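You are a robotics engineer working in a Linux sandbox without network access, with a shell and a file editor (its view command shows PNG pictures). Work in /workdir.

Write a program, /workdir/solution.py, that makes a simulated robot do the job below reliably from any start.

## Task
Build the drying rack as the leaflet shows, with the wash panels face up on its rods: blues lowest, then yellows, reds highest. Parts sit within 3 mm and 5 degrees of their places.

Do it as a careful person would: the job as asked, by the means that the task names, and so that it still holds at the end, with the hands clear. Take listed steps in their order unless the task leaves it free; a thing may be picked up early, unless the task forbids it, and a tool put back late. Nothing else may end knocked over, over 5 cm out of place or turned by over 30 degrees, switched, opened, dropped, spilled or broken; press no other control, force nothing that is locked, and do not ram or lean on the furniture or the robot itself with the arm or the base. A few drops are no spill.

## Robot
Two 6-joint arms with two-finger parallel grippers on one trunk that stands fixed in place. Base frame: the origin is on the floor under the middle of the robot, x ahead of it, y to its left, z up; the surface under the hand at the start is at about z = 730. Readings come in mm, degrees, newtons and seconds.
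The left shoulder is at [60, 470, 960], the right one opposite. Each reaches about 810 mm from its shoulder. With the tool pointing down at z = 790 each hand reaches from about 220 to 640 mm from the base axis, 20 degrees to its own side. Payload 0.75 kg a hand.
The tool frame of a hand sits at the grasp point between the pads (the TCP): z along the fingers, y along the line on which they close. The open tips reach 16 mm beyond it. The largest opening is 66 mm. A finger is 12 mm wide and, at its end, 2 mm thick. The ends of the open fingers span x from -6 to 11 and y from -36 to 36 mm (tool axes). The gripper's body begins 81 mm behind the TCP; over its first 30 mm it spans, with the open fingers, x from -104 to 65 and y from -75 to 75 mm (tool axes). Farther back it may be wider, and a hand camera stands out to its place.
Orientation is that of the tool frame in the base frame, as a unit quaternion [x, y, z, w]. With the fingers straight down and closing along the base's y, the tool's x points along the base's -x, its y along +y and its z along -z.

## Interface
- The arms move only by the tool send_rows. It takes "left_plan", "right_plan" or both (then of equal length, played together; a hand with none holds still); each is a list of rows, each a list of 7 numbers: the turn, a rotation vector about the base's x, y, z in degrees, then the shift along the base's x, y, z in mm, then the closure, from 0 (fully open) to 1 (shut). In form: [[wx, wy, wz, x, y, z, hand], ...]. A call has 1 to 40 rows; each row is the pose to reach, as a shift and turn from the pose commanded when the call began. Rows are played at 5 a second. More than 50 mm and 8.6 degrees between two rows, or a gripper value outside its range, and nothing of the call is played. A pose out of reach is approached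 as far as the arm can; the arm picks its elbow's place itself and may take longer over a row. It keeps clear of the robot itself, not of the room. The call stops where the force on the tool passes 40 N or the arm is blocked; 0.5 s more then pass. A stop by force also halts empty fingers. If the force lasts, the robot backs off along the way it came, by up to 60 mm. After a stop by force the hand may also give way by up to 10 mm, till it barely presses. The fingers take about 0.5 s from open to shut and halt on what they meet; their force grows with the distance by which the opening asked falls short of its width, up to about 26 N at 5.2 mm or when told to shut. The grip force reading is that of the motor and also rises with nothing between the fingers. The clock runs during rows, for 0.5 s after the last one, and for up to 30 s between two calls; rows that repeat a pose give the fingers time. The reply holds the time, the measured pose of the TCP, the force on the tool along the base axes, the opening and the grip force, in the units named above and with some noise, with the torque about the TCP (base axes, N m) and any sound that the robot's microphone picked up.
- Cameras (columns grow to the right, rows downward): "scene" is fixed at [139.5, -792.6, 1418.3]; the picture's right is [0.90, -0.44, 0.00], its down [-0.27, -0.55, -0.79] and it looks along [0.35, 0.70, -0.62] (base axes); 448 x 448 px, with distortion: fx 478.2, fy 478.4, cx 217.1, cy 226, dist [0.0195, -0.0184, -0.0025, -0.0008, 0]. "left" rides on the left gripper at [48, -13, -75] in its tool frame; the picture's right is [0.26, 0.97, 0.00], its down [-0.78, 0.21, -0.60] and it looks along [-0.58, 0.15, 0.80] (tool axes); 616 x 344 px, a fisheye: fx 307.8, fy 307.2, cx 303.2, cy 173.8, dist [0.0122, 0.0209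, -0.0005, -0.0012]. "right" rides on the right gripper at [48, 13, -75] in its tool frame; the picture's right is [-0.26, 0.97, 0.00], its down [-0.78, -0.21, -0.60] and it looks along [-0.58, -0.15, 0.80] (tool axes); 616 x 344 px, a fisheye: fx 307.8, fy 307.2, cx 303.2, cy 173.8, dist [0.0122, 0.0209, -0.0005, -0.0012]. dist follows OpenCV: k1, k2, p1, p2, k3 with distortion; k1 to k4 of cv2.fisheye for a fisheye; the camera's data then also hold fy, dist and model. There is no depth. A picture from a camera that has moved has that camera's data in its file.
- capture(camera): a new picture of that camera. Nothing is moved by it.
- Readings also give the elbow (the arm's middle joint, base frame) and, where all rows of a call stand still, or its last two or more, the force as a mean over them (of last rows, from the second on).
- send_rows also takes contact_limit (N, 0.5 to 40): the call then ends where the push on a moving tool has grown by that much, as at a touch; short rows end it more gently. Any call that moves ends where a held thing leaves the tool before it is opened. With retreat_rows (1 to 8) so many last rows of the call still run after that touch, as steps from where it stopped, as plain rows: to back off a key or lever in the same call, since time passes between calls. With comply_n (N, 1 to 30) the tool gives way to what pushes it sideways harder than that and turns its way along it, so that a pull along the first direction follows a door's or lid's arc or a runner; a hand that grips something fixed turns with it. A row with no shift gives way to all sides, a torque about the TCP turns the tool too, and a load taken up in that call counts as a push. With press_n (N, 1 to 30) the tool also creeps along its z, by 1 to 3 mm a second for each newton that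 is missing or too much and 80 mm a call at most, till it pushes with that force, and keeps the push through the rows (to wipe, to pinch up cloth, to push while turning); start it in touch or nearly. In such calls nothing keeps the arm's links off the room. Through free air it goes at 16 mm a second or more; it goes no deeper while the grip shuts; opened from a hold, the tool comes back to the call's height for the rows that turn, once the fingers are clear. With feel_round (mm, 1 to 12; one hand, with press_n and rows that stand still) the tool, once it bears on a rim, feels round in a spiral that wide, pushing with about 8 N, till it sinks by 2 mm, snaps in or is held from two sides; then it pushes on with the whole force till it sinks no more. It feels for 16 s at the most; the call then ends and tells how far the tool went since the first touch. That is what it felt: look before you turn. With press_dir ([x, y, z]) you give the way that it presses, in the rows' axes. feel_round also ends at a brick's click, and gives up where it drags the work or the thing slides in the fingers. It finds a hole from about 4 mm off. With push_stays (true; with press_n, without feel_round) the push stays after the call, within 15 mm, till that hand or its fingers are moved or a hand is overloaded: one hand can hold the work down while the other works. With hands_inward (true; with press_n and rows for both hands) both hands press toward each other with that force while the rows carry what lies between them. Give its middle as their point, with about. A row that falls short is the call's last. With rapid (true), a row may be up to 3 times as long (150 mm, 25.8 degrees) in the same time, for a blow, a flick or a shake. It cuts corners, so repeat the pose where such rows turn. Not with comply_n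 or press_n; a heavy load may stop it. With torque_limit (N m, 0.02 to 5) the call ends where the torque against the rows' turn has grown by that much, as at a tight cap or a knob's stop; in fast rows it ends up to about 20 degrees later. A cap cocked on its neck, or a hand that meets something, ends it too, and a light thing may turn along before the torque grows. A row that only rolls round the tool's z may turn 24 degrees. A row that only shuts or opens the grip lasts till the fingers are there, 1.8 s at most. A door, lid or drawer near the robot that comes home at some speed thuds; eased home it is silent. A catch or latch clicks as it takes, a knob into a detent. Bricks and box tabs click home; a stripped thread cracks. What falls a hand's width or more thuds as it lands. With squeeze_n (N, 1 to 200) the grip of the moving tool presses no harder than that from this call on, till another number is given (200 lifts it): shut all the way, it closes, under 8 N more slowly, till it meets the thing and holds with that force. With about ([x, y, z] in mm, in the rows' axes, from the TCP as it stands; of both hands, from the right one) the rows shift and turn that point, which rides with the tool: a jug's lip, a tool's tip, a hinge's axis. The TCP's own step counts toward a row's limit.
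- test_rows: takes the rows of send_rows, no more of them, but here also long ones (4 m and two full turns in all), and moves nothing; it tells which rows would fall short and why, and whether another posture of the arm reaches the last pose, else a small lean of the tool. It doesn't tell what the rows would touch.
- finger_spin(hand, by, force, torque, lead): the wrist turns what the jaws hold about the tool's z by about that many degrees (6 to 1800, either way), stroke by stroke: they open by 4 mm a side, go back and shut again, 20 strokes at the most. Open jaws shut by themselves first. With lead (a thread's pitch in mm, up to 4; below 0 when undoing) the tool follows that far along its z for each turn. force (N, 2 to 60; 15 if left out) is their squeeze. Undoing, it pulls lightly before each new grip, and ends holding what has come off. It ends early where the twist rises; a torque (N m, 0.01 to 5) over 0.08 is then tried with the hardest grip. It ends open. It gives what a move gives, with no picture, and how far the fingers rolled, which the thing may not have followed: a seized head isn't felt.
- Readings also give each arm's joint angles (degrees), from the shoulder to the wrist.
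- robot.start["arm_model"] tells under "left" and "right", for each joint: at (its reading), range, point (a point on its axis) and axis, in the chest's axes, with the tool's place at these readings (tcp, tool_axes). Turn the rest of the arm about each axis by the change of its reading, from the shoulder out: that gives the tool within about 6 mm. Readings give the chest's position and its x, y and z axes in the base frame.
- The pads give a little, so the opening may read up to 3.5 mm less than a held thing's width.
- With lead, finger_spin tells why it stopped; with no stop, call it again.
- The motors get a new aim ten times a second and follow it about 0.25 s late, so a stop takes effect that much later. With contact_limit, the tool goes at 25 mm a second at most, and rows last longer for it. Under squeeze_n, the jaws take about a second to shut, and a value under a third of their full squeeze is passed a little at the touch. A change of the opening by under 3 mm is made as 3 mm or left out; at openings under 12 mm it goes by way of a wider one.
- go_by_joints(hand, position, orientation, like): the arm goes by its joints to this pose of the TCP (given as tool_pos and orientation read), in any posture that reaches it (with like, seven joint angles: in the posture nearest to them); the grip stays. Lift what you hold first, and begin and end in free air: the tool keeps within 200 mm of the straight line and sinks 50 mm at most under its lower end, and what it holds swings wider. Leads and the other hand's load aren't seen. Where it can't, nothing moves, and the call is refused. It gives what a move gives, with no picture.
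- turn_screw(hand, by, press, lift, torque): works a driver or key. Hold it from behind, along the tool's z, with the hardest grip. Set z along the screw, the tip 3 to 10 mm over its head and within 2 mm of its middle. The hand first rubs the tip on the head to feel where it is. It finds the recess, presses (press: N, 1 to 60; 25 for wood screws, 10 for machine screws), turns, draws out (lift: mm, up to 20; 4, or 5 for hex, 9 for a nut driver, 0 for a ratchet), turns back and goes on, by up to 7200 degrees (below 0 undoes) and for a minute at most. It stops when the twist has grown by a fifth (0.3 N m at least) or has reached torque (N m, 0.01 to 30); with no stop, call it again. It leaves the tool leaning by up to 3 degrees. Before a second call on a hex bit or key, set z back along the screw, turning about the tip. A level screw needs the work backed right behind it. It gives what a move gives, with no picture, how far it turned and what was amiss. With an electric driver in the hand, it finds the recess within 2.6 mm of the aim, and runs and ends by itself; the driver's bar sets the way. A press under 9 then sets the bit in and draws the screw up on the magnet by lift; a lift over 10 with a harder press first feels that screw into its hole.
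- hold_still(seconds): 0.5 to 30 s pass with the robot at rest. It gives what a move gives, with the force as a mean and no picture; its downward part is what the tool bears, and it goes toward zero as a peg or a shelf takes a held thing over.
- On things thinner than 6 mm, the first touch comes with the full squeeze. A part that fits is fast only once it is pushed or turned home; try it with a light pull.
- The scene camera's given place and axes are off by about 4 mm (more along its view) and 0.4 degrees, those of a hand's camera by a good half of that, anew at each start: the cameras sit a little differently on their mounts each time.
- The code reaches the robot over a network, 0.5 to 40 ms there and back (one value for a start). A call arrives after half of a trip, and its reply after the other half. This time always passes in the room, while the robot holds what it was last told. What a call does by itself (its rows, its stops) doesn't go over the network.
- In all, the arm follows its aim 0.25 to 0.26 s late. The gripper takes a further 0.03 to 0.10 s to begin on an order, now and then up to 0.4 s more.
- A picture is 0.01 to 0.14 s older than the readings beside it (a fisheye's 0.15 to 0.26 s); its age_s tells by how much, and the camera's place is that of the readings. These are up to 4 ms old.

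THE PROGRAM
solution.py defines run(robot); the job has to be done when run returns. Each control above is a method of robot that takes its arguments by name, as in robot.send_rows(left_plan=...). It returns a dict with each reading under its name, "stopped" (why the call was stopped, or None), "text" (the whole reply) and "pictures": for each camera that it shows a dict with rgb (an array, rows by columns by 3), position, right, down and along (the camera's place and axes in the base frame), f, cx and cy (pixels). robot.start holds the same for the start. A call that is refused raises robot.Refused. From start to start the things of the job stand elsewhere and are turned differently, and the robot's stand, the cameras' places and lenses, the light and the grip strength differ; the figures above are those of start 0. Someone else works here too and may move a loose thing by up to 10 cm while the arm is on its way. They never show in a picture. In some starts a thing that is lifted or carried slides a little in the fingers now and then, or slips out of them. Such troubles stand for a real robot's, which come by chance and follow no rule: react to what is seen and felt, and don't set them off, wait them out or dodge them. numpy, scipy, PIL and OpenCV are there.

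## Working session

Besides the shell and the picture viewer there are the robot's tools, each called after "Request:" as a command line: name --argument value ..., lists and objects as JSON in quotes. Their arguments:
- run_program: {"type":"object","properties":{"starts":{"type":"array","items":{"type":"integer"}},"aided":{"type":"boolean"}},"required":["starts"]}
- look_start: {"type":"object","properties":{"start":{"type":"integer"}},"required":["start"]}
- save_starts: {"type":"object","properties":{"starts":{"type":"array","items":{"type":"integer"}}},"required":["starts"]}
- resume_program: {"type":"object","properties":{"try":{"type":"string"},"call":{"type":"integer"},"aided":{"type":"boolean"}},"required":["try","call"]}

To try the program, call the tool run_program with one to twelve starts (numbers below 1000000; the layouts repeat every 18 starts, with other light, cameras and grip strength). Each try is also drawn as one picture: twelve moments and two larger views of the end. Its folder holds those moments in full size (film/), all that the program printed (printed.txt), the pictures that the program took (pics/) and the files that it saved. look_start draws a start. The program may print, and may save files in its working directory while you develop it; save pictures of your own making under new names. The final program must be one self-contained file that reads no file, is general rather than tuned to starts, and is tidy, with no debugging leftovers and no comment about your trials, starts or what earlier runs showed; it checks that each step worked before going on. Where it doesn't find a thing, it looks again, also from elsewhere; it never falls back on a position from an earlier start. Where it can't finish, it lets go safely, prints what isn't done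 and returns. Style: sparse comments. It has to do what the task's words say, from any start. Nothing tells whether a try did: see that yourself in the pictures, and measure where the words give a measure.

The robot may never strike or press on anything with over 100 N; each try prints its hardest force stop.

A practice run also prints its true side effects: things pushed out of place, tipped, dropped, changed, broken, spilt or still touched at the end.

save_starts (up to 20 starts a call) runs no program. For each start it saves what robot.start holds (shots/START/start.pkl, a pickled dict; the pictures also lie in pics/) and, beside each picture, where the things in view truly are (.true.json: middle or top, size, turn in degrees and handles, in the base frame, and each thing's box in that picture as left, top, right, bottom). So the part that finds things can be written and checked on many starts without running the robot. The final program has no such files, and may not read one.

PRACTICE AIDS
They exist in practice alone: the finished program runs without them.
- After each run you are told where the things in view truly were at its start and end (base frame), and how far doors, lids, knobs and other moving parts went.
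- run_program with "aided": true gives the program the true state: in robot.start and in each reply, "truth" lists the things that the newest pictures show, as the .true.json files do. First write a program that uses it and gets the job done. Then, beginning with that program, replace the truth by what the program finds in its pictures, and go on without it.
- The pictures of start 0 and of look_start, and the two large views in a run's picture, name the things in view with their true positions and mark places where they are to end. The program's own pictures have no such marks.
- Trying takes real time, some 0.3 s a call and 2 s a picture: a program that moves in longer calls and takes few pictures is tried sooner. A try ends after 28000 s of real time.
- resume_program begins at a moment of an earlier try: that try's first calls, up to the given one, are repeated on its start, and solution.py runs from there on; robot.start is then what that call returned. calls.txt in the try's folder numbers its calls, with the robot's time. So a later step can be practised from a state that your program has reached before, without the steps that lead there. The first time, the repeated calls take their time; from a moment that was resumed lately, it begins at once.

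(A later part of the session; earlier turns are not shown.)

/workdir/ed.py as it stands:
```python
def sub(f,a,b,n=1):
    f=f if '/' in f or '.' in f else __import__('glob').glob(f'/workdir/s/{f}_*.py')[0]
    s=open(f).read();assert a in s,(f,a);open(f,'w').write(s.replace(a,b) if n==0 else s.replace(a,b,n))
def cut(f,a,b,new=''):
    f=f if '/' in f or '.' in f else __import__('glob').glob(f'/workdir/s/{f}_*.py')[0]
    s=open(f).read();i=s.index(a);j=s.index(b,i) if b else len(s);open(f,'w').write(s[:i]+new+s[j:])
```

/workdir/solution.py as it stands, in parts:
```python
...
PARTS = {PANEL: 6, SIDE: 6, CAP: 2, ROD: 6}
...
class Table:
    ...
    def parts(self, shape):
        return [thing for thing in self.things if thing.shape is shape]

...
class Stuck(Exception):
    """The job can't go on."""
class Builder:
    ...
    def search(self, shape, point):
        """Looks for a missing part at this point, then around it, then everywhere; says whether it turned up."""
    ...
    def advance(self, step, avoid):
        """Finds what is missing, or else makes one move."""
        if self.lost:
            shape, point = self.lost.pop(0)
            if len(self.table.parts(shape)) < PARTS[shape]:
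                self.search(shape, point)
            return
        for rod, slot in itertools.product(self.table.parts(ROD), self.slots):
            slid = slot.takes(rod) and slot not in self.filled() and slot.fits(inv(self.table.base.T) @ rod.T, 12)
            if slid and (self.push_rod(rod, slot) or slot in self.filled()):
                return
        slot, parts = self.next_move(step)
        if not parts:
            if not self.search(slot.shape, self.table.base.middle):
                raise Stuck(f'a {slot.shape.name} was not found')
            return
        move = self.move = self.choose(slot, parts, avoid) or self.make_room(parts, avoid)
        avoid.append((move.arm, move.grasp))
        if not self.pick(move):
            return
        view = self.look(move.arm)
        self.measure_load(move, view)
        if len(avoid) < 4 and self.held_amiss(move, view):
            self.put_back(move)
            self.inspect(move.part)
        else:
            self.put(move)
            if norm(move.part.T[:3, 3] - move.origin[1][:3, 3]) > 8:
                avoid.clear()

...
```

```bash
cd /workdir && cat s/g_plan.py s/f_arm.py
```

```text
# ---------------------------------------------------------------- planning

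class Terrain:
    """The height of all that stands on the table, grown by a row of margins."""
    CELL = 2.0
    # Margin beside and above things, and the cost of breaking it.
    MARGINS = np.array([(0, 0, np.inf), (3, 0, 25), (5, 2.5, 4), (10, 5, 1), (16, 5, 0.5), (20, 18, 0.2)])
    TOUCH, SWAY, TRAVEL = 0, 4, 5

    def __init__(self, things):
        height = np.full(((AREA[1] - AREA[0]) / self.CELL).astype(int), TABLE_Z, np.float32)
        boxes = [corners for thing in things for corners in apply(thing.T, thing.shape.corners)]
        for corners in sorted(boxes, key=lambda corners: corners[:, 2].max()):
            cells = np.round(((corners[:, :2] - AREA[0]) / self.CELL - 0.5) * 16).astype(np.int32)
            cv2.fillConvexPoly(height, cv2.convexHull(cells[:, ::-1].copy()), corners[:, 2].max(), shift=4)
        discs = [cv2.getStructuringElement(cv2.MORPH_ELLIPSE, (2 * int(r / self.CELL) + 1,) * 2) for r in self.MARGINS[:, 0]]
        self.maps = np.dstack([cv2.dilate(height, disc) + np.float32(lift) for disc, lift in zip(discs, self.MARGINS[:, 1])])
        self.maps[..., self.TRAVEL] = np.maximum(self.maps[..., self.TRAVEL], MAT_Z + SIDE_HEIGHT + PEG_HEIGHT + 6)

    def under(self, points):
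        cells = np.clip((points[..., :2] - AREA[0]) / self.CELL, 0, np.array(self.maps.shape[:2]) - 1).astype(np.intp)
        return self.maps[cells[..., 0], cells[..., 1]]

    def room(self, T, points):
        """How far the points clear each margin, for each pose."""
        found = [np.zeros((0, len(self.MARGINS)))]
        for start in range(0, len(T), 200):
            at = apply(T[start:start + 200], points)
            found.append((at[..., 2:] - self.under(at)).min(1))
        return np.vstack(found)

    def cost(self, T, points):
        return np.where(self.room(T, points) < 0, self.MARGINS[:, 2], 0).max(1)


class Grasp:
    """A pose of the tool in a part's frame, with the finger tips `bite` past the point of contact."""

    def __init__(self, R, contact, bite, width, opening, cost, seats=True, press=0.0):
        self.pose, self.contact = pose(contact, R) @ pose(Z * bite - TIP), pose(contact)
        self.width, self.opening, self.cost, self.seats, self.press = width, opening, cost, seats, press
        self.leeway = min(1, (opening - width) / 9)


@functools.cache
def grasps(shape):
    """Across the thickness, with an offset and a tilt; also those that stand a side up or tip a cap over."""
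    # Width, height of the contact, bite, offsets, and openings with their costs.
    width, z, deep, offsets, openings = {
        SIDE: (16, 27, 9, (0, 14, -14, 45, -45, -58), {38: 0, 26: 1.5}),
        CAP: (16, 11, 7, (0, 20, -20, 40, -40, -56), {38: 0, 26: 1.5}),
        ROD: (10, 0, 6.5, (0, 25, -25, 50, -50, -85), {28: 0, 19: 3}),
        PANEL: (52, 1.5, 6.5, (0, 14, -14, 49, -49), {WIDE: 0, 60: 2})}[shape]
    turns = [(x, 0, tilt) for x in offsets for tilt in (0, 12, -12, 22, -22, -32, -42)] + [(0, 180, 0)] * (shape is PANEL)
    found = []
    for (x, yaw, tilt), opening in itertools.product(turns, openings):
        R, cost = rot(Z * yaw) @ rot(Y * tilt) @ DOWN, (x / 25) ** 2 + openings[opening] + yaw / 180
        found.append(Grasp(R, (x, 0, z), deep, width, opening, cost))
        # What lies flat on the mat is taken with the lowest corners of the tips touching it.
        shallow = (z - shape.low[2] - 0.6 - np.ptp(FINGER[0, 1:3]) / 2 * abs(R[2, 0])) / -R[2, 2]
        if shape in STANDS and (abs(x) < 30 or x == offsets[-1]):
            found.append(Grasp(R, (x, 0, z), shallow, width, opening, cost + 5 + abs(tilt) / 8, press=1.0 * (shape is PANEL) + 0.5))
    if shape is SIDE:
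        found += [Grasp(rot(X * roll) @ rot(Z * 90) @ DOWN, (0, 0, 31.5), 4, 45, 50, 7, seats=False)
                  for roll in (0, 25, -25, 38, -38, 45, -45, 52, -52)]
        found += [Grasp(rot(X * roll) @ rot(Y * tilt) @ DOWN, (x, 0, 18), 3, SIDE_HEIGHT, 50, 2 + abs(x) / 20, seats=False)
                  for roll, tilt, x in grid((90, -90), (0, 20, -20, -33, -45), (0, 17, -17))]
    if shape is CAP:
        found += [Grasp(rot(X * roll) @ rot(Y * tilt) @ DOWN, (x, 0, 9), -1.5, 16 if roll == 180 else CAP_HEIGHT, 26, 2 + abs(x) / 12, seats=False)
                  for roll, tilt, x in grid((90, -90, 180), (0, -18, -36), (0, 25, -25, -50))]
    return [grasp for grasp in found if not inside(apply(inv(grasp.pose), shape.skin), HAND, 6).any()]


def inside(points, boxes, margin):
    return ((points[:, None] > boxes[:, 0] - margin) & (points[:, None] < boxes[:, 1] + margin)).all(2).any(1)


@functools.cache
def symmetries(shape):
    yaws, rolls = (0,) if shape is PANEL else (0, 180), (0, 12, -12, 24, -24) if shape is ROD else (0,)
    return np.array([pose(R=rot(Z * yaw) @ rot(X * roll)) for yaw in yaws for roll in rolls])


def awkwardness(arm, T, opening, terrain):
    """The cost of these tool poses, and of coming straight down to them."""
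    cost = np.maximum(arm.strain(T), arm.strain(raised(T, 30)))
    fine = cost < 20
    cost[fine] += terrain.cost(T[fine], hand_points(opening))
    return np.where(fine, cost, np.inf)


class Plan:
    """The cheapest ways to bring a part to its goal: at once, or by way of berths and the other hand.

    With no goal, any berth will do from which the part can be taken again.
    With tipping, a cap is let go on one edge, to fall onto its next face.
    """

    def __init__(self, arms, shape, goal, berths, terrain, tipping):
        self.shape, self.terrain = shape, terrain
        self.holds = list(itertools.product(arms, grasps(shape)))
        self.places, penalties = map(np.array, zip(*([] if goal is None else [(goal, 0)]) + berths))
        self.is_goal = (np.arange(len(penalties)) == 0) & (goal is not None)
        self.own = np.array([grasp.cost + 4 for _, grasp in self.holds])
        # A panel may fall the last few millimetres onto the mat, where the finger tips have no room.
        self.drops = 8.0 * ((self.places[:, 2:3, 3:] < MAT_Z + 1) & (shape is PANEL))
        self.releases = np.array([raised(T @ about((0, -8, CAP_HEIGHT * (T[2, 2] < 0.5)), X * 33), 0.7) if tipping and not final else T
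                                  for T, final in zip(self.places, self.is_goal)])
        picks = self.costs(self.places, terrain).min(1)
        puts = self.costs(raised(self.releases, self.drops[:, 0]), terrain).min(1) if tipping or self.drops.any() else picks.copy()
        puts[np.ix_(self.is_goal, [not grasp.seats for _, grasp in self.holds])] = np.inf
        self.remaining = penalties + picks.min(1) if goal is None or tipping else np.where(self.is_goal, 0, np.inf)
        for _ in range(4):
            ways = puts + self.remaining[:, None]
            self.onward, self.direct = ways.min(0), self.is_goal[ways.argmin(0)]
            self.remaining = np.minimum(self.remaining, (picks + self.own + self.onward).min(1) + penalties)

    def costs(self, poses, terrain):
        """By pose, symmetry and hold."""
        alike = poses[:, None] @ symmetries(self.shape)
        return np.stack([awkwardness(arm, alike @ grasp.pose, grasp.opening, terrain) for arm, grasp in self.holds], -1)

    def pick(self, part, terrain, avoid):
        """The cost of the whole way for this part, and the move to begin with."""
        # Beside something tall the hand may lean away from it: a narrow part turns with the closing pads.
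        pivot = Z * self.holds[0][1].contact[2, 3]
        leans = np.array([0] if self.shape is PANEL else [0, 12, -12, 22, -22, 32, -32])
        poses = np.array([raised(part.T @ about(pivot, X * lean), abs(lean) / 7) for lean in leans])
        total = self.costs(poses, terrain) + self.own + self.onward + [avoid.count(hold) * 4 for hold in self.holds]
        total[1:] += np.abs(leans[1:, None, None]) / 3 + [6 if grasp.seats else np.inf for _, grasp in self.holds]
        k, s, h = np.unravel_index(total.argmin(), total.shape)
        symmetry = symmetries(self.shape)[s]
        return total[k, s, h], Move(part, *self.holds[h], symmetry, inv(part.T @ symmetry) @ poses[k] @ symmetry, self.direct[h])

    def put(self, move):
        """The remaining cost for the part in the hand, where it is let go and comes to rest, and whether that is the goal."""
        alike = self.releases[:, None] @ symmetries(self.shape)
        # The planned grasp stands in where the part has shifted in the fingers and just misses every place.
        actual, planned = (awkwardness(move.arm, raised(alike @ grasp, self.drops), move.grasp.opening, self.terrain)
                           for grasp in (inv(move.part.local), move.grasp.pose))
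        total = np.minimum(actual, planned + 15) + self.remaining[:, None]
        total[self.is_goal] += 0 if move.grasp.seats else np.inf
        p, s = np.unravel_index(total.argmin(), total.shape)
        return total[p, s], alike[p, s], self.places[p] @ symmetries(self.shape)[s], self.is_goal[p]


class Move:
    """One part's way from a grip to a release."""

    def __init__(self, part, arm, grasp, symmetry, lean, direct):
        self.part, self.arm, self.grasp, self.symmetry, self.lean, self.direct = part, arm, grasp, symmetry, lean, direct
        self.slot = self.origin = self.held = None

    def rolled(self):
        """Whether the grip's width tells that a cap lies on another face than it seemed to."""
        return self.part.shape is CAP and (self.arm.opening > 16) != (self.grasp.width > 16)

    def play(self, lengthwise=0.4):
        """The way that the held part may slide down between the pads, and the doubt about its pose."""
        down, lever = unit(-self.arm.T[2, :3] * [1, 0, 1]), self.part.local[:3, 3] - PADS
        return down, np.array([np.r_[shift, 0, 0, 0] for shift in (3 * down, lengthwise * np.cross(Y, down), 0.3 * Y)]
                              + [np.r_[np.radians(np.cross(turn, lever)), turn] for turn in (3 * Y, 0.6 * X, 0.6 * Z)])

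# ---------------------------------------------------------------- the arms

WIDE = 66.0
LAG = np.array([0.25, 0.55, 0.45, 0.15, 0.2, 0.15])
SWING = np.array([1.0, 2.5, 2.0, 1.2, 1.2, 1.2])


class Halted(Exception):
    """A move was stopped before its end."""

    def __init__(self, arm, reason):
        super().__init__(reason)
        self.arm = arm


class Arm:
    """One arm. All poses are true ones: the readings as corrected by the pictures."""

    def __init__(self, robot, name, side):
        self.robot, self.name, self.side = robot, name, side
        self.chain = Chain(robot.start['arm_model'][name], robot.start['chest position'])
        # Errors of the six joints, of the shoulder's place and of the camera's mount.
        self.error, self.offset = np.zeros(15), np.zeros(15)
        self.doubt = np.repeat([1, 2.5, 4, 2, 0.25], [3, 3, 2, 4, 3])
        self.slack, self.blur, self.asked, self.overrun = np.zeros(6), 3.0, WIDE, 0.3
        self.load = None
        self.note(robot.start)
        self.restart()

    def note(self, reply):
        R = Rotation.from_quat(reply[self.name + '_orientation']).as_matrix()
        self.q = self.chain.solve(pose(reply[self.name + '_tool_pos'], R))
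        self.opening = reply[self.name + '_opening']

    def nudge(self, d):
        self.error = self.error + d

    def calibrated(self, q):
        return shifted(self.chain.forward(q + self.error[:6]), self.error[6:9])

    def mount_error(self):
        return pose(self.error[9:12], rot(self.error[12:]))

    def pose_at(self, q):
        return nudged(self.calibrated(q), self.slack)

    @property
    def T(self):
        return self.pose_at(self.q)

    @property
    def meant(self):
        return self.pose_at(self.goal)

    def joints(self, T):
        T = shifted(T, -self.slack[:3] - self.error[6:9])
        T[..., :3, :3] = rot(-self.slack[3:]) @ T[..., :3, :3]
        return self.chain.solve(T) - self.error[:6]

    def strain(self, T):
        """The cost of holding the tool at these poses; infinite out of reach."""
        q, stretch = self.joints(T), norm(self.chain.wrist(shifted(T, -self.error[6:9])), axis=-1)
        room = np.minimum(q - self.chain.range[:, 0], self.chain.range[:, 1] - q).min(-1)
        fine = (room > 3) & (stretch < self.chain.reach - 8) & (stretch > 230) & (q[..., 4] > 12)
        cost = (np.maximum(stretch - 540, 0) / 32) ** 2 + (angle(T[..., :3, 2], -Z) / 25) ** 2
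        cost += (q[..., 3] / 90) ** 2 + (np.maximum(30 - q[..., 4], 0) / 14) ** 2 + np.abs(q[..., 5] / 130) ** 3
        return np.where(fine, cost, np.inf)

    def within_reach(self, T):
        wrist = self.chain.wrist(shifted(T, -self.error[6:9]))
        spare = np.sqrt((self.chain.reach - 10) ** 2 - wrist[2] ** 2) - norm(wrist[:2])
        return shifted(T, unit(wrist * [1, 1, 0]) * min(spare, 0))

    def line(self, A, B, step):
        d = gap(B, A)
        count = int(max(norm(d[:3]), 5 * norm(d[3:])) / step) + 1
        return [self.joints(nudged(A, d * (k + 1) / count)) for k in range(count)]

    def arc(self, a, b, step):
        coarse = [self.chain.forward(q) for q in np.linspace(a, b, 7)]
        d = np.array([gap(A, B) for A, B in zip(coarse, coarse[1:])])
        length = 6 * max(norm(d[:, :3], axis=1).max(), 5 * norm(d[:, 3:], axis=1).max())
        return list(np.linspace(a, b, int(max(length, 4 * np.abs(b - a).max()) / step) + 2)[1:])

    def play(self, path):
        """Goes through the joint targets, leading each joint by its friction."""
        aims, origin = [], self.aim
        for q in path:
            self.way = np.where(np.abs(q - self.goal) > 0.01, np.sign(q - self.goal), self.way)
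            last, self.goal, self.aim = self.aim, q, self.chain.forward(q + LAG * self.way)
            step = gap(self.aim, last)
            count = int(max(norm(step[:3]) / 48, norm(step[3:]) / 8.3)) + 1
            aims += [nudged(last, step * (k + 1) / count) for k in range(count)]
        for start in range(0, len(aims), 40):
            rows = [[*np.roll(gap(aim, origin), 3).tolist(), 1 - self.asked / WIDE] for aim in aims[start:start + 40]]
            reply = self.robot.send_rows(**{self.name + '_plan': rows})
            self.note(reply)
            origin = aims[start + len(rows) - 1]
            if reply['stopped']:
                self.restart()
                raise Halted(self, reply['stopped'])

    def restart(self):
        """Takes the command to be where the arm is."""
        self.goal, self.aim, self.way = self.q, self.chain.forward(self.q), np.zeros(6)

    def learn(self, share=1.0):
        """After a move through free air: leads the next ones by what this one missed, and returns that."""
        miss = gap(self.meant, self.T)
        self.aim = nudged(self.aim, -share * miss)
        if norm(miss) > 25:
            self.restart()
        return miss

    def slide(self, T, step):
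        self.play(self.line(self.meant, T, step) + [self.joints(T)])

    def settle(self, T, tolerance):
        """Comes down to a pose with every joint sliding, again and again until they happen to stick close to it."""
        q = self.joints(T)
        travel = self.joints(raised(T, -15)) - q
        start = q - np.where(travel < -0.01, -1, 1) * np.maximum(np.abs(travel), SWING)
        start -= travel * max(0, 1 - (self.pose_at(start) - T)[2, 3] / 15)
        held_up = 0
        for attempt in range(10):
            self.play(self.arc(self.goal, start, 15) + list(np.linspace(start, q, 7)) + [q] * 2)
            miss = self.learn(1 / min(attempt + 1, 3))
            log('  settle', miss)  # dev
            held_up = held_up + 1 if miss[2] < -2.5 or norm(miss) > 10 else 0
            if norm(miss * [1, 1, 0.25, 0.5, 0.5, 1]) < tolerance * (1 + attempt / 8) or held_up == 3:
                break

    def grip(self, opening, rows):
        self.asked = float(np.clip(opening, 0, WIDE))
        self.play([self.goal] * rows)
```

```bash
cd /workdir && cat s/h_table.py
```

```text
# ---------------------------------------------------------------- what is where

PARTS = {PANEL: 6, SIDE: 6, CAP: 2, ROD: 6}
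HUES = {'ultramarine': 238, 'phthalo': 196, 'gamboge': 43, 'lemon': 58, 'scarlet': 4, 'rose': 340}
# How a part may rest: its turn, and the height that it rests at.
RESTS = {PANEL: [(UPRIGHT, MAT_Z + STANDS[PANEL][1]), (UPRIGHT, MAT_Z), (UPRIGHT, TABLE_Z)],
         ROD: [(UPRIGHT, MAT_Z + STANDS[ROD][1]), (UPRIGHT, MAT_Z), (UPRIGHT, TABLE_Z)],
         SIDE: [(UPRIGHT, MAT_Z), (UPRIGHT, TABLE_Z), (LYING, TABLE_Z), (LYING, MAT_Z)],
         CAP: [(UPRIGHT, MAT_Z), (UPRIGHT, TABLE_Z), (LYING, TABLE_Z), (LYING, MAT_Z)]}


class Table:
    """The things on the table, as the hand cameras have shown them."""

    def __init__(self, arms):
        self.arms, self.things, self.fixtures, self.stands = arms, [], [Thing(BODY, pose())], []
        self.mat = self.base = None
        self.pictures = 0

    def picture(self, arm):
        self.pictures += 1
        return View(arm, arm.robot.capture(camera=arm.name)['pictures'][arm.name], self.pictures)

    def parts(self, shape):
        return [thing for thing in self.things if thing.shape is shape]

    def area(self):
        """The mat and the table around it, whose near edge is close to the mat's."""
        corners = apply(self.mat.T, MAT.corners[0])[:, :2]
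        return np.array([corners.min(0) - [45, 220], corners.max(0) + [190, 220]])

    def terrain(self, without=None):
        return Terrain([thing for thing in self.things + self.fixtures
                        if thing is not without and thing.holder not in self.arms])

    def calibrate(self, views):
        """Finds the base and the mat, and with them the errors of both arms."""
        for _, T in proposals(BASE, UPRIGHT, MAT_Z, views, 3):
            for arm in self.arms:
                arm.error, arm.offset = np.zeros(15), np.zeros(15)
            base = Thing(BASE, T, (30, 30, 0.05, 0.05, 0.05, 10))
            adjust(self.arms + [base], views, [base], [], (45, 35, 25, 18, 12, 8))
            mat = Thing(MAT, proposals(MAT, UPRIGHT, TABLE_Z, views, 1)[0][1], (30, 30, 0.01, 0.001, 0.001, 5))
            adjust(self.arms + [base, mat], views, [base, mat], [base], (20, 15, 12, 8, 8, 5, 4, 3, 3, 2, 2))
            shares = [support(thing, views, [base])[0].mean() for thing in (base, mat)]
            log('calibrate', 100 * np.array(shares))  # dev
            if min(shares) > 0.55:
                self.mat, self.base, self.things = mat, base, [mat, base]
                return True
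        return False

    def find_leaflet(self, views):
        """It leans behind the mat, on the plane where the print of all views comes to match."""
        def ink(foot, half):
            ys = np.arange(-half, half, 3.0)
            lines = overlay(views, foot @ pose(R=rot(Y * (LEAFLET_LEAN - 90))), np.arange(0, 150, 3.0), ys, self.things)[0]
            amount = np.convolve((np.abs(lines) ** 2).mean(0), np.ones(LEAFLET_WIDTH // 3), 'same')
            return amount.max(), foot @ pose(Y * ys[amount.argmax()])

        foot = ink(self.mat.T @ pose(X * (MAT.high[0] + 60)), 700)[1]
        for shift, turn in ((15, 0), (0, 4), (5, 0), (0, 1.5)):
            tries = [ink(foot @ pose(X * k * shift, rot(Z * k * turn)), 270) for k in range(-3, 4)]
            foot = max(tries, key=lambda entry: entry[0])[1]
        self.fixtures.append(Thing(LEAFLET, foot))

    def align(self, view):
        """Lays a new view onto the known things, and follows the base, which slides easily."""
        self.base.doubt, self.base.offset = (2, 2, 0.05, 0.02, 0.02, 1), np.zeros(6)
        adjust([view, self.base], [view], [thing for thing in self.things if thing.holder not in self.arms],
               self.things, (7, 5, 4, 3, 2, 2))
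        view.arm.slack = view.slack

    def rack(self):
        return [self.base] + [thing for thing in self.things if thing.holder is self.base and thing.shape in (SIDE, CAP)]

    def align_to_rack(self, views, without):
        for view in views:
            view.offset = np.zeros(6)
        adjust(views, views, [thing for thing in self.rack() if thing is not without], self.things, (3, 2, 2))

    def find_base(self, views, rack):
        before = self.base.local
        for T in [before] + [T for _, T in proposals(BASE, UPRIGHT, MAT_Z, views, 4, self.area())]:
            self.base.local, self.base.doubt, self.base.offset = T, (10, 10, 0.05, 0.02, 0.02, 5), np.zeros(6)
            adjust([self.base], views, rack, self.things, (16, 11, 8, 5, 4, 3, 2, 2))
            if borne_out(rack, views, self.things):
                return True
        self.base.local = before
        return False

    def on_rack(self, part):
        return inside(apply(inv(self.base.T) @ part.T, part.shape.skin), BASE.body + [[0, 0, 0], [0, 0, 300]], 3).any()

    def lift_out(self, part):
        """Corrects a fit that has sunk into the mat or the table."""
        sunk = -Terrain([self.mat]).room(part.T[None], part.shape.skin)[0, 0]
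        part.set(raised(part.T, max(0, sunk)))

    def pinned(self, part):
        """Whether something lies on the part."""
        swept = np.vstack([apply(raised(part.T, dz), part.shape.skin) for dz in range(2, 20, 2)])
        return any(other.middle[2] > part.middle[2] + 2 and inside(apply(inv(other.T), swept), other.shape.body, -0.3).any()
                   for other in self.things[2:])

    def refine(self, views):
        for thing in self.things:
            thing.offset = np.zeros(6)
        adjust(self.arms + self.things + views, views, self.things, self.things, (4, 3, 2, 2))

    def name_panels(self, views):
        panels = [panel for panel in self.parts(PANEL) if panel.colour is None]
        names = [name for name in HUES if name not in [panel.colour for panel in self.parts(PANEL)]]
        hues = np.array([paint_hue(panel, views, self.things) for panel in panels])
        misfit = wrapped(hues[:, None] - np.array([HUES[name] for name in names])) ** 2
        for i, j in zip(*linear_sum_assignment(misfit)):
            panels[i].colour = names[j]
            log('panel', names[j], hues[i], panels[i].middle)  # dev

    def note_stands(self):
        for shape, (stand, height) in STANDS.items():
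            for part in self.parts(shape):
                if abs(part.T[2, 3] - ROD_RADIUS * (shape is ROD) - MAT_Z - height) < 2:
                    self.fixtures.append(Thing(stand, part.T))
                    self.stands.append((shape, part.T))

    def overlaps(self, thing):
        points = apply(thing.T, thing.shape.skin)
        if points[:, 2].min() < TABLE_Z - 4 or inside(apply(inv(self.mat.T), points), MAT.body, -4).any():
            return True
        return any(inside(apply(inv(other.T), points), other.shape.body, -1).mean() > 0.06
                   or norm(other.middle - thing.middle) < 8 for other in self.things[1:])

    def find(self, shape, views, area, thorough):
        """Adds the missing parts of a shape that the views show; returns the likely places of others."""
        wanted, found, doubtful = PARTS[shape] - len(self.parts(shape)), [], []
        if not wanted:
            return []
        for R, floor in RESTS[shape] if thorough else RESTS[shape][:1]:
            for score, T in proposals(shape, R, floor, views, wanted + 2, area, 2.0, self.things[1:]):
                if not self.overlaps(Thing(shape, T)):
                    thing, shares = self.fitted(shape, T, LEVEL, views)
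                    found.append((shares.mean() + score * (1.5 if shape is ROD else 0.3), thing, certain(shape, shares, score)))
        for T in leaning_poses(shape, views, area, self.things + self.fixtures) if thorough else []:
            thing, shares = self.fitted(shape, T, FREE, views)
            sure = shares.min() > (0.85 if shape is ROD else 0.68) and evidence(thing, views, self.things) > 90
            found.append((shares.mean() + 1.1 * (shape is ROD), thing, sure))
        for _, thing, sure in sorted(found, key=lambda entry: -entry[0]):
            if len(self.parts(shape)) < PARTS[shape] and not self.overlaps(thing):
                if len(doubtful) < 3 or sure: log('  found', shape.name, 100 * support(thing, views, self.things)[0], 100 * _, thing.middle, thing.T[:3, 2], thing.doubt is FREE, 'sure' * int(sure))  # dev
                if sure:
                    self.things.append(thing)
                elif all(norm(thing.middle - place) > 40 for place in doubtful):
                    doubtful.append(thing.middle)
        return doubtful[:2] if len(self.parts(shape)) < PARTS[shape] else []

    def fitted(self, shape, T, doubt, views):
        """A new thing fitted from this pose, and its support; at a tie, a panel has its label at the far end."""
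        thing = Thing(shape, T)
        thing.since = views[0].number
        starts = [T, T @ about(PAINT.mean(0), Z * 180)] if shape is PANEL else [T]
        reaches = (9, 7, 5, 4, 3, 2, 2) if doubt is FREE else (6, 4, 3, 2)
        return thing, fit(thing, sorted(starts, key=lambda T: -T[0, 0]), doubt, views, self.things, reaches)

    def find_all(self, views, area):
        """The plain cases first, so that they no longer hide the hard ones."""
        for shape in PARTS:
            self.find(shape, views, area, False)
        return [place for shape in PARTS for place in self.find(shape, views, area, True)]

    def berths(self, shape, terrain, on_base, R, yaws, at_rim=False):
        """Free places to put a part down between two grips, turned by R, each with a penalty."""
        spots = grid(span(-140, 140, 10), span(-400, 400, 12), yaws)
        spots = spots[(np.abs(spots[:, :2]) > [105, 370]).any(1)] if at_rim else spots
        spots = spots[np.argsort(np.abs(spots[:, 1] + self.mat.T[1, 3]) + np.random.default_rng(0).uniform(0, 330, len(spots)))]
        corners = shape.boxes.reshape(-1, 3) @ R.T
        low, high = corners.min(0), corners.max(0)
        sole = grid(span(low[0], high[0], 8), span(low[1], high[1], 8), [0]) @ R
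        poses = np.tile(np.eye(4), (len(spots), 1, 1))
        poses[:, :3, :3], poses[:, :2, 3] = rot(spots[:, 2:] * Z) @ R, spots[:, :2]
        poses = raised(self.mat.T @ poses, MAT_HEIGHT + (ROD_RADIUS if shape is ROD else -low[2]))
        found = []
        for T in np.array_split(poses, 20):
            ground = terrain.under(apply(T, sole))
            floor = ground[..., 0].max(1)
            tight, snug, close = (ground[..., 2:5].max(1) > floor[:, None] + Terrain.MARGINS[2:5, 1] + 1).T
            free = (np.abs(floor - MAT_Z) < 1) | (np.abs(floor - MAT_Z - BASE_HEIGHT) < 1) & (shape is SIDE and on_base)
            free &= (ground[..., 0].min(1) > floor - 1) & ~tight
            found += zip(raised(T, (floor - MAT_Z)[:, None])[free], 3 * (shape in STANDS) + (3 * snug + close)[free])
        vacant = [T for kind, T in self.stands if kind is shape and terrain.under(apply(T, sole))[:, 0].max() < T[2, 3] + 2]
        return found[:300] + found[300::40] + [(T, 0) for T in vacant]

    def perches(self, height, terrain):
        """Free places on the rack's rods where a panel can wait for the other hand, each with a penalty."""
        found = []
        for x, y, yaw in grid((0, -12), span(-48, 48, 12), span(-40, 40, 10)):
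            local = pose((x, y, height), rot(Z * yaw))
            T = self.base.T @ local
            if (np.abs(apply(local, PANEL.skin)[:, 1]).max() < STACK_Y - 14
                    and terrain.under(apply(T, PANEL.skin))[:, 2].max() < T[2, 3] + 4.5):
                found.append((T, abs(x) / 12 + abs(yaw) / 20))
        return found


def borne_out(things, views, others):
    """Whether the views show these things where they are thought to be; None if they show too little of them."""
    hits, counts = np.sum([(shares * counts, counts) for shares, counts in (support(t, views, others) for t in things)], 0)
    if counts.sum() < 25:
        return None
    return bool((hits > 0.38 * counts)[counts > 12].all() and hits.sum() > 0.5 * counts.sum())


def certain(shape, shares, score):
    """Whether edges and colours leave no doubt that a thing is there."""
    least = 0.72 if shape is ROD else 0.25 if shares.min() < 0.75 else 0.1
    return shares.min() > 0.53 and shares.mean() > (0.6 if shape is PANEL else 0.66) and score > least
```

```bash
cd /workdir && cat > e14.py <<'EOF'
from ed import *
sub('i', """            shape, point = self.lost.pop(0)
            if len(self.table.parts(shape)) < PARTS[shape]:
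                self.search(shape, point)
            return
""", """            shape, point = self.lost[0]
            if len(self.table.parts(shape)) < PARTS[shape] and not (self.search(shape, point) or self.search(shape, point + 30 * X)):
                raise Stuck(f'a {shape.name} was lost')
            del self.lost[0]
            return
""")
EOF
python e14.py && python mk.py dev && rm -rf s026 && cp -r s s026 && python -c "import ast;ast.parse(open('solution.py').read())" && grep -c . solution.py
```

```text
1921 lines
1617
```

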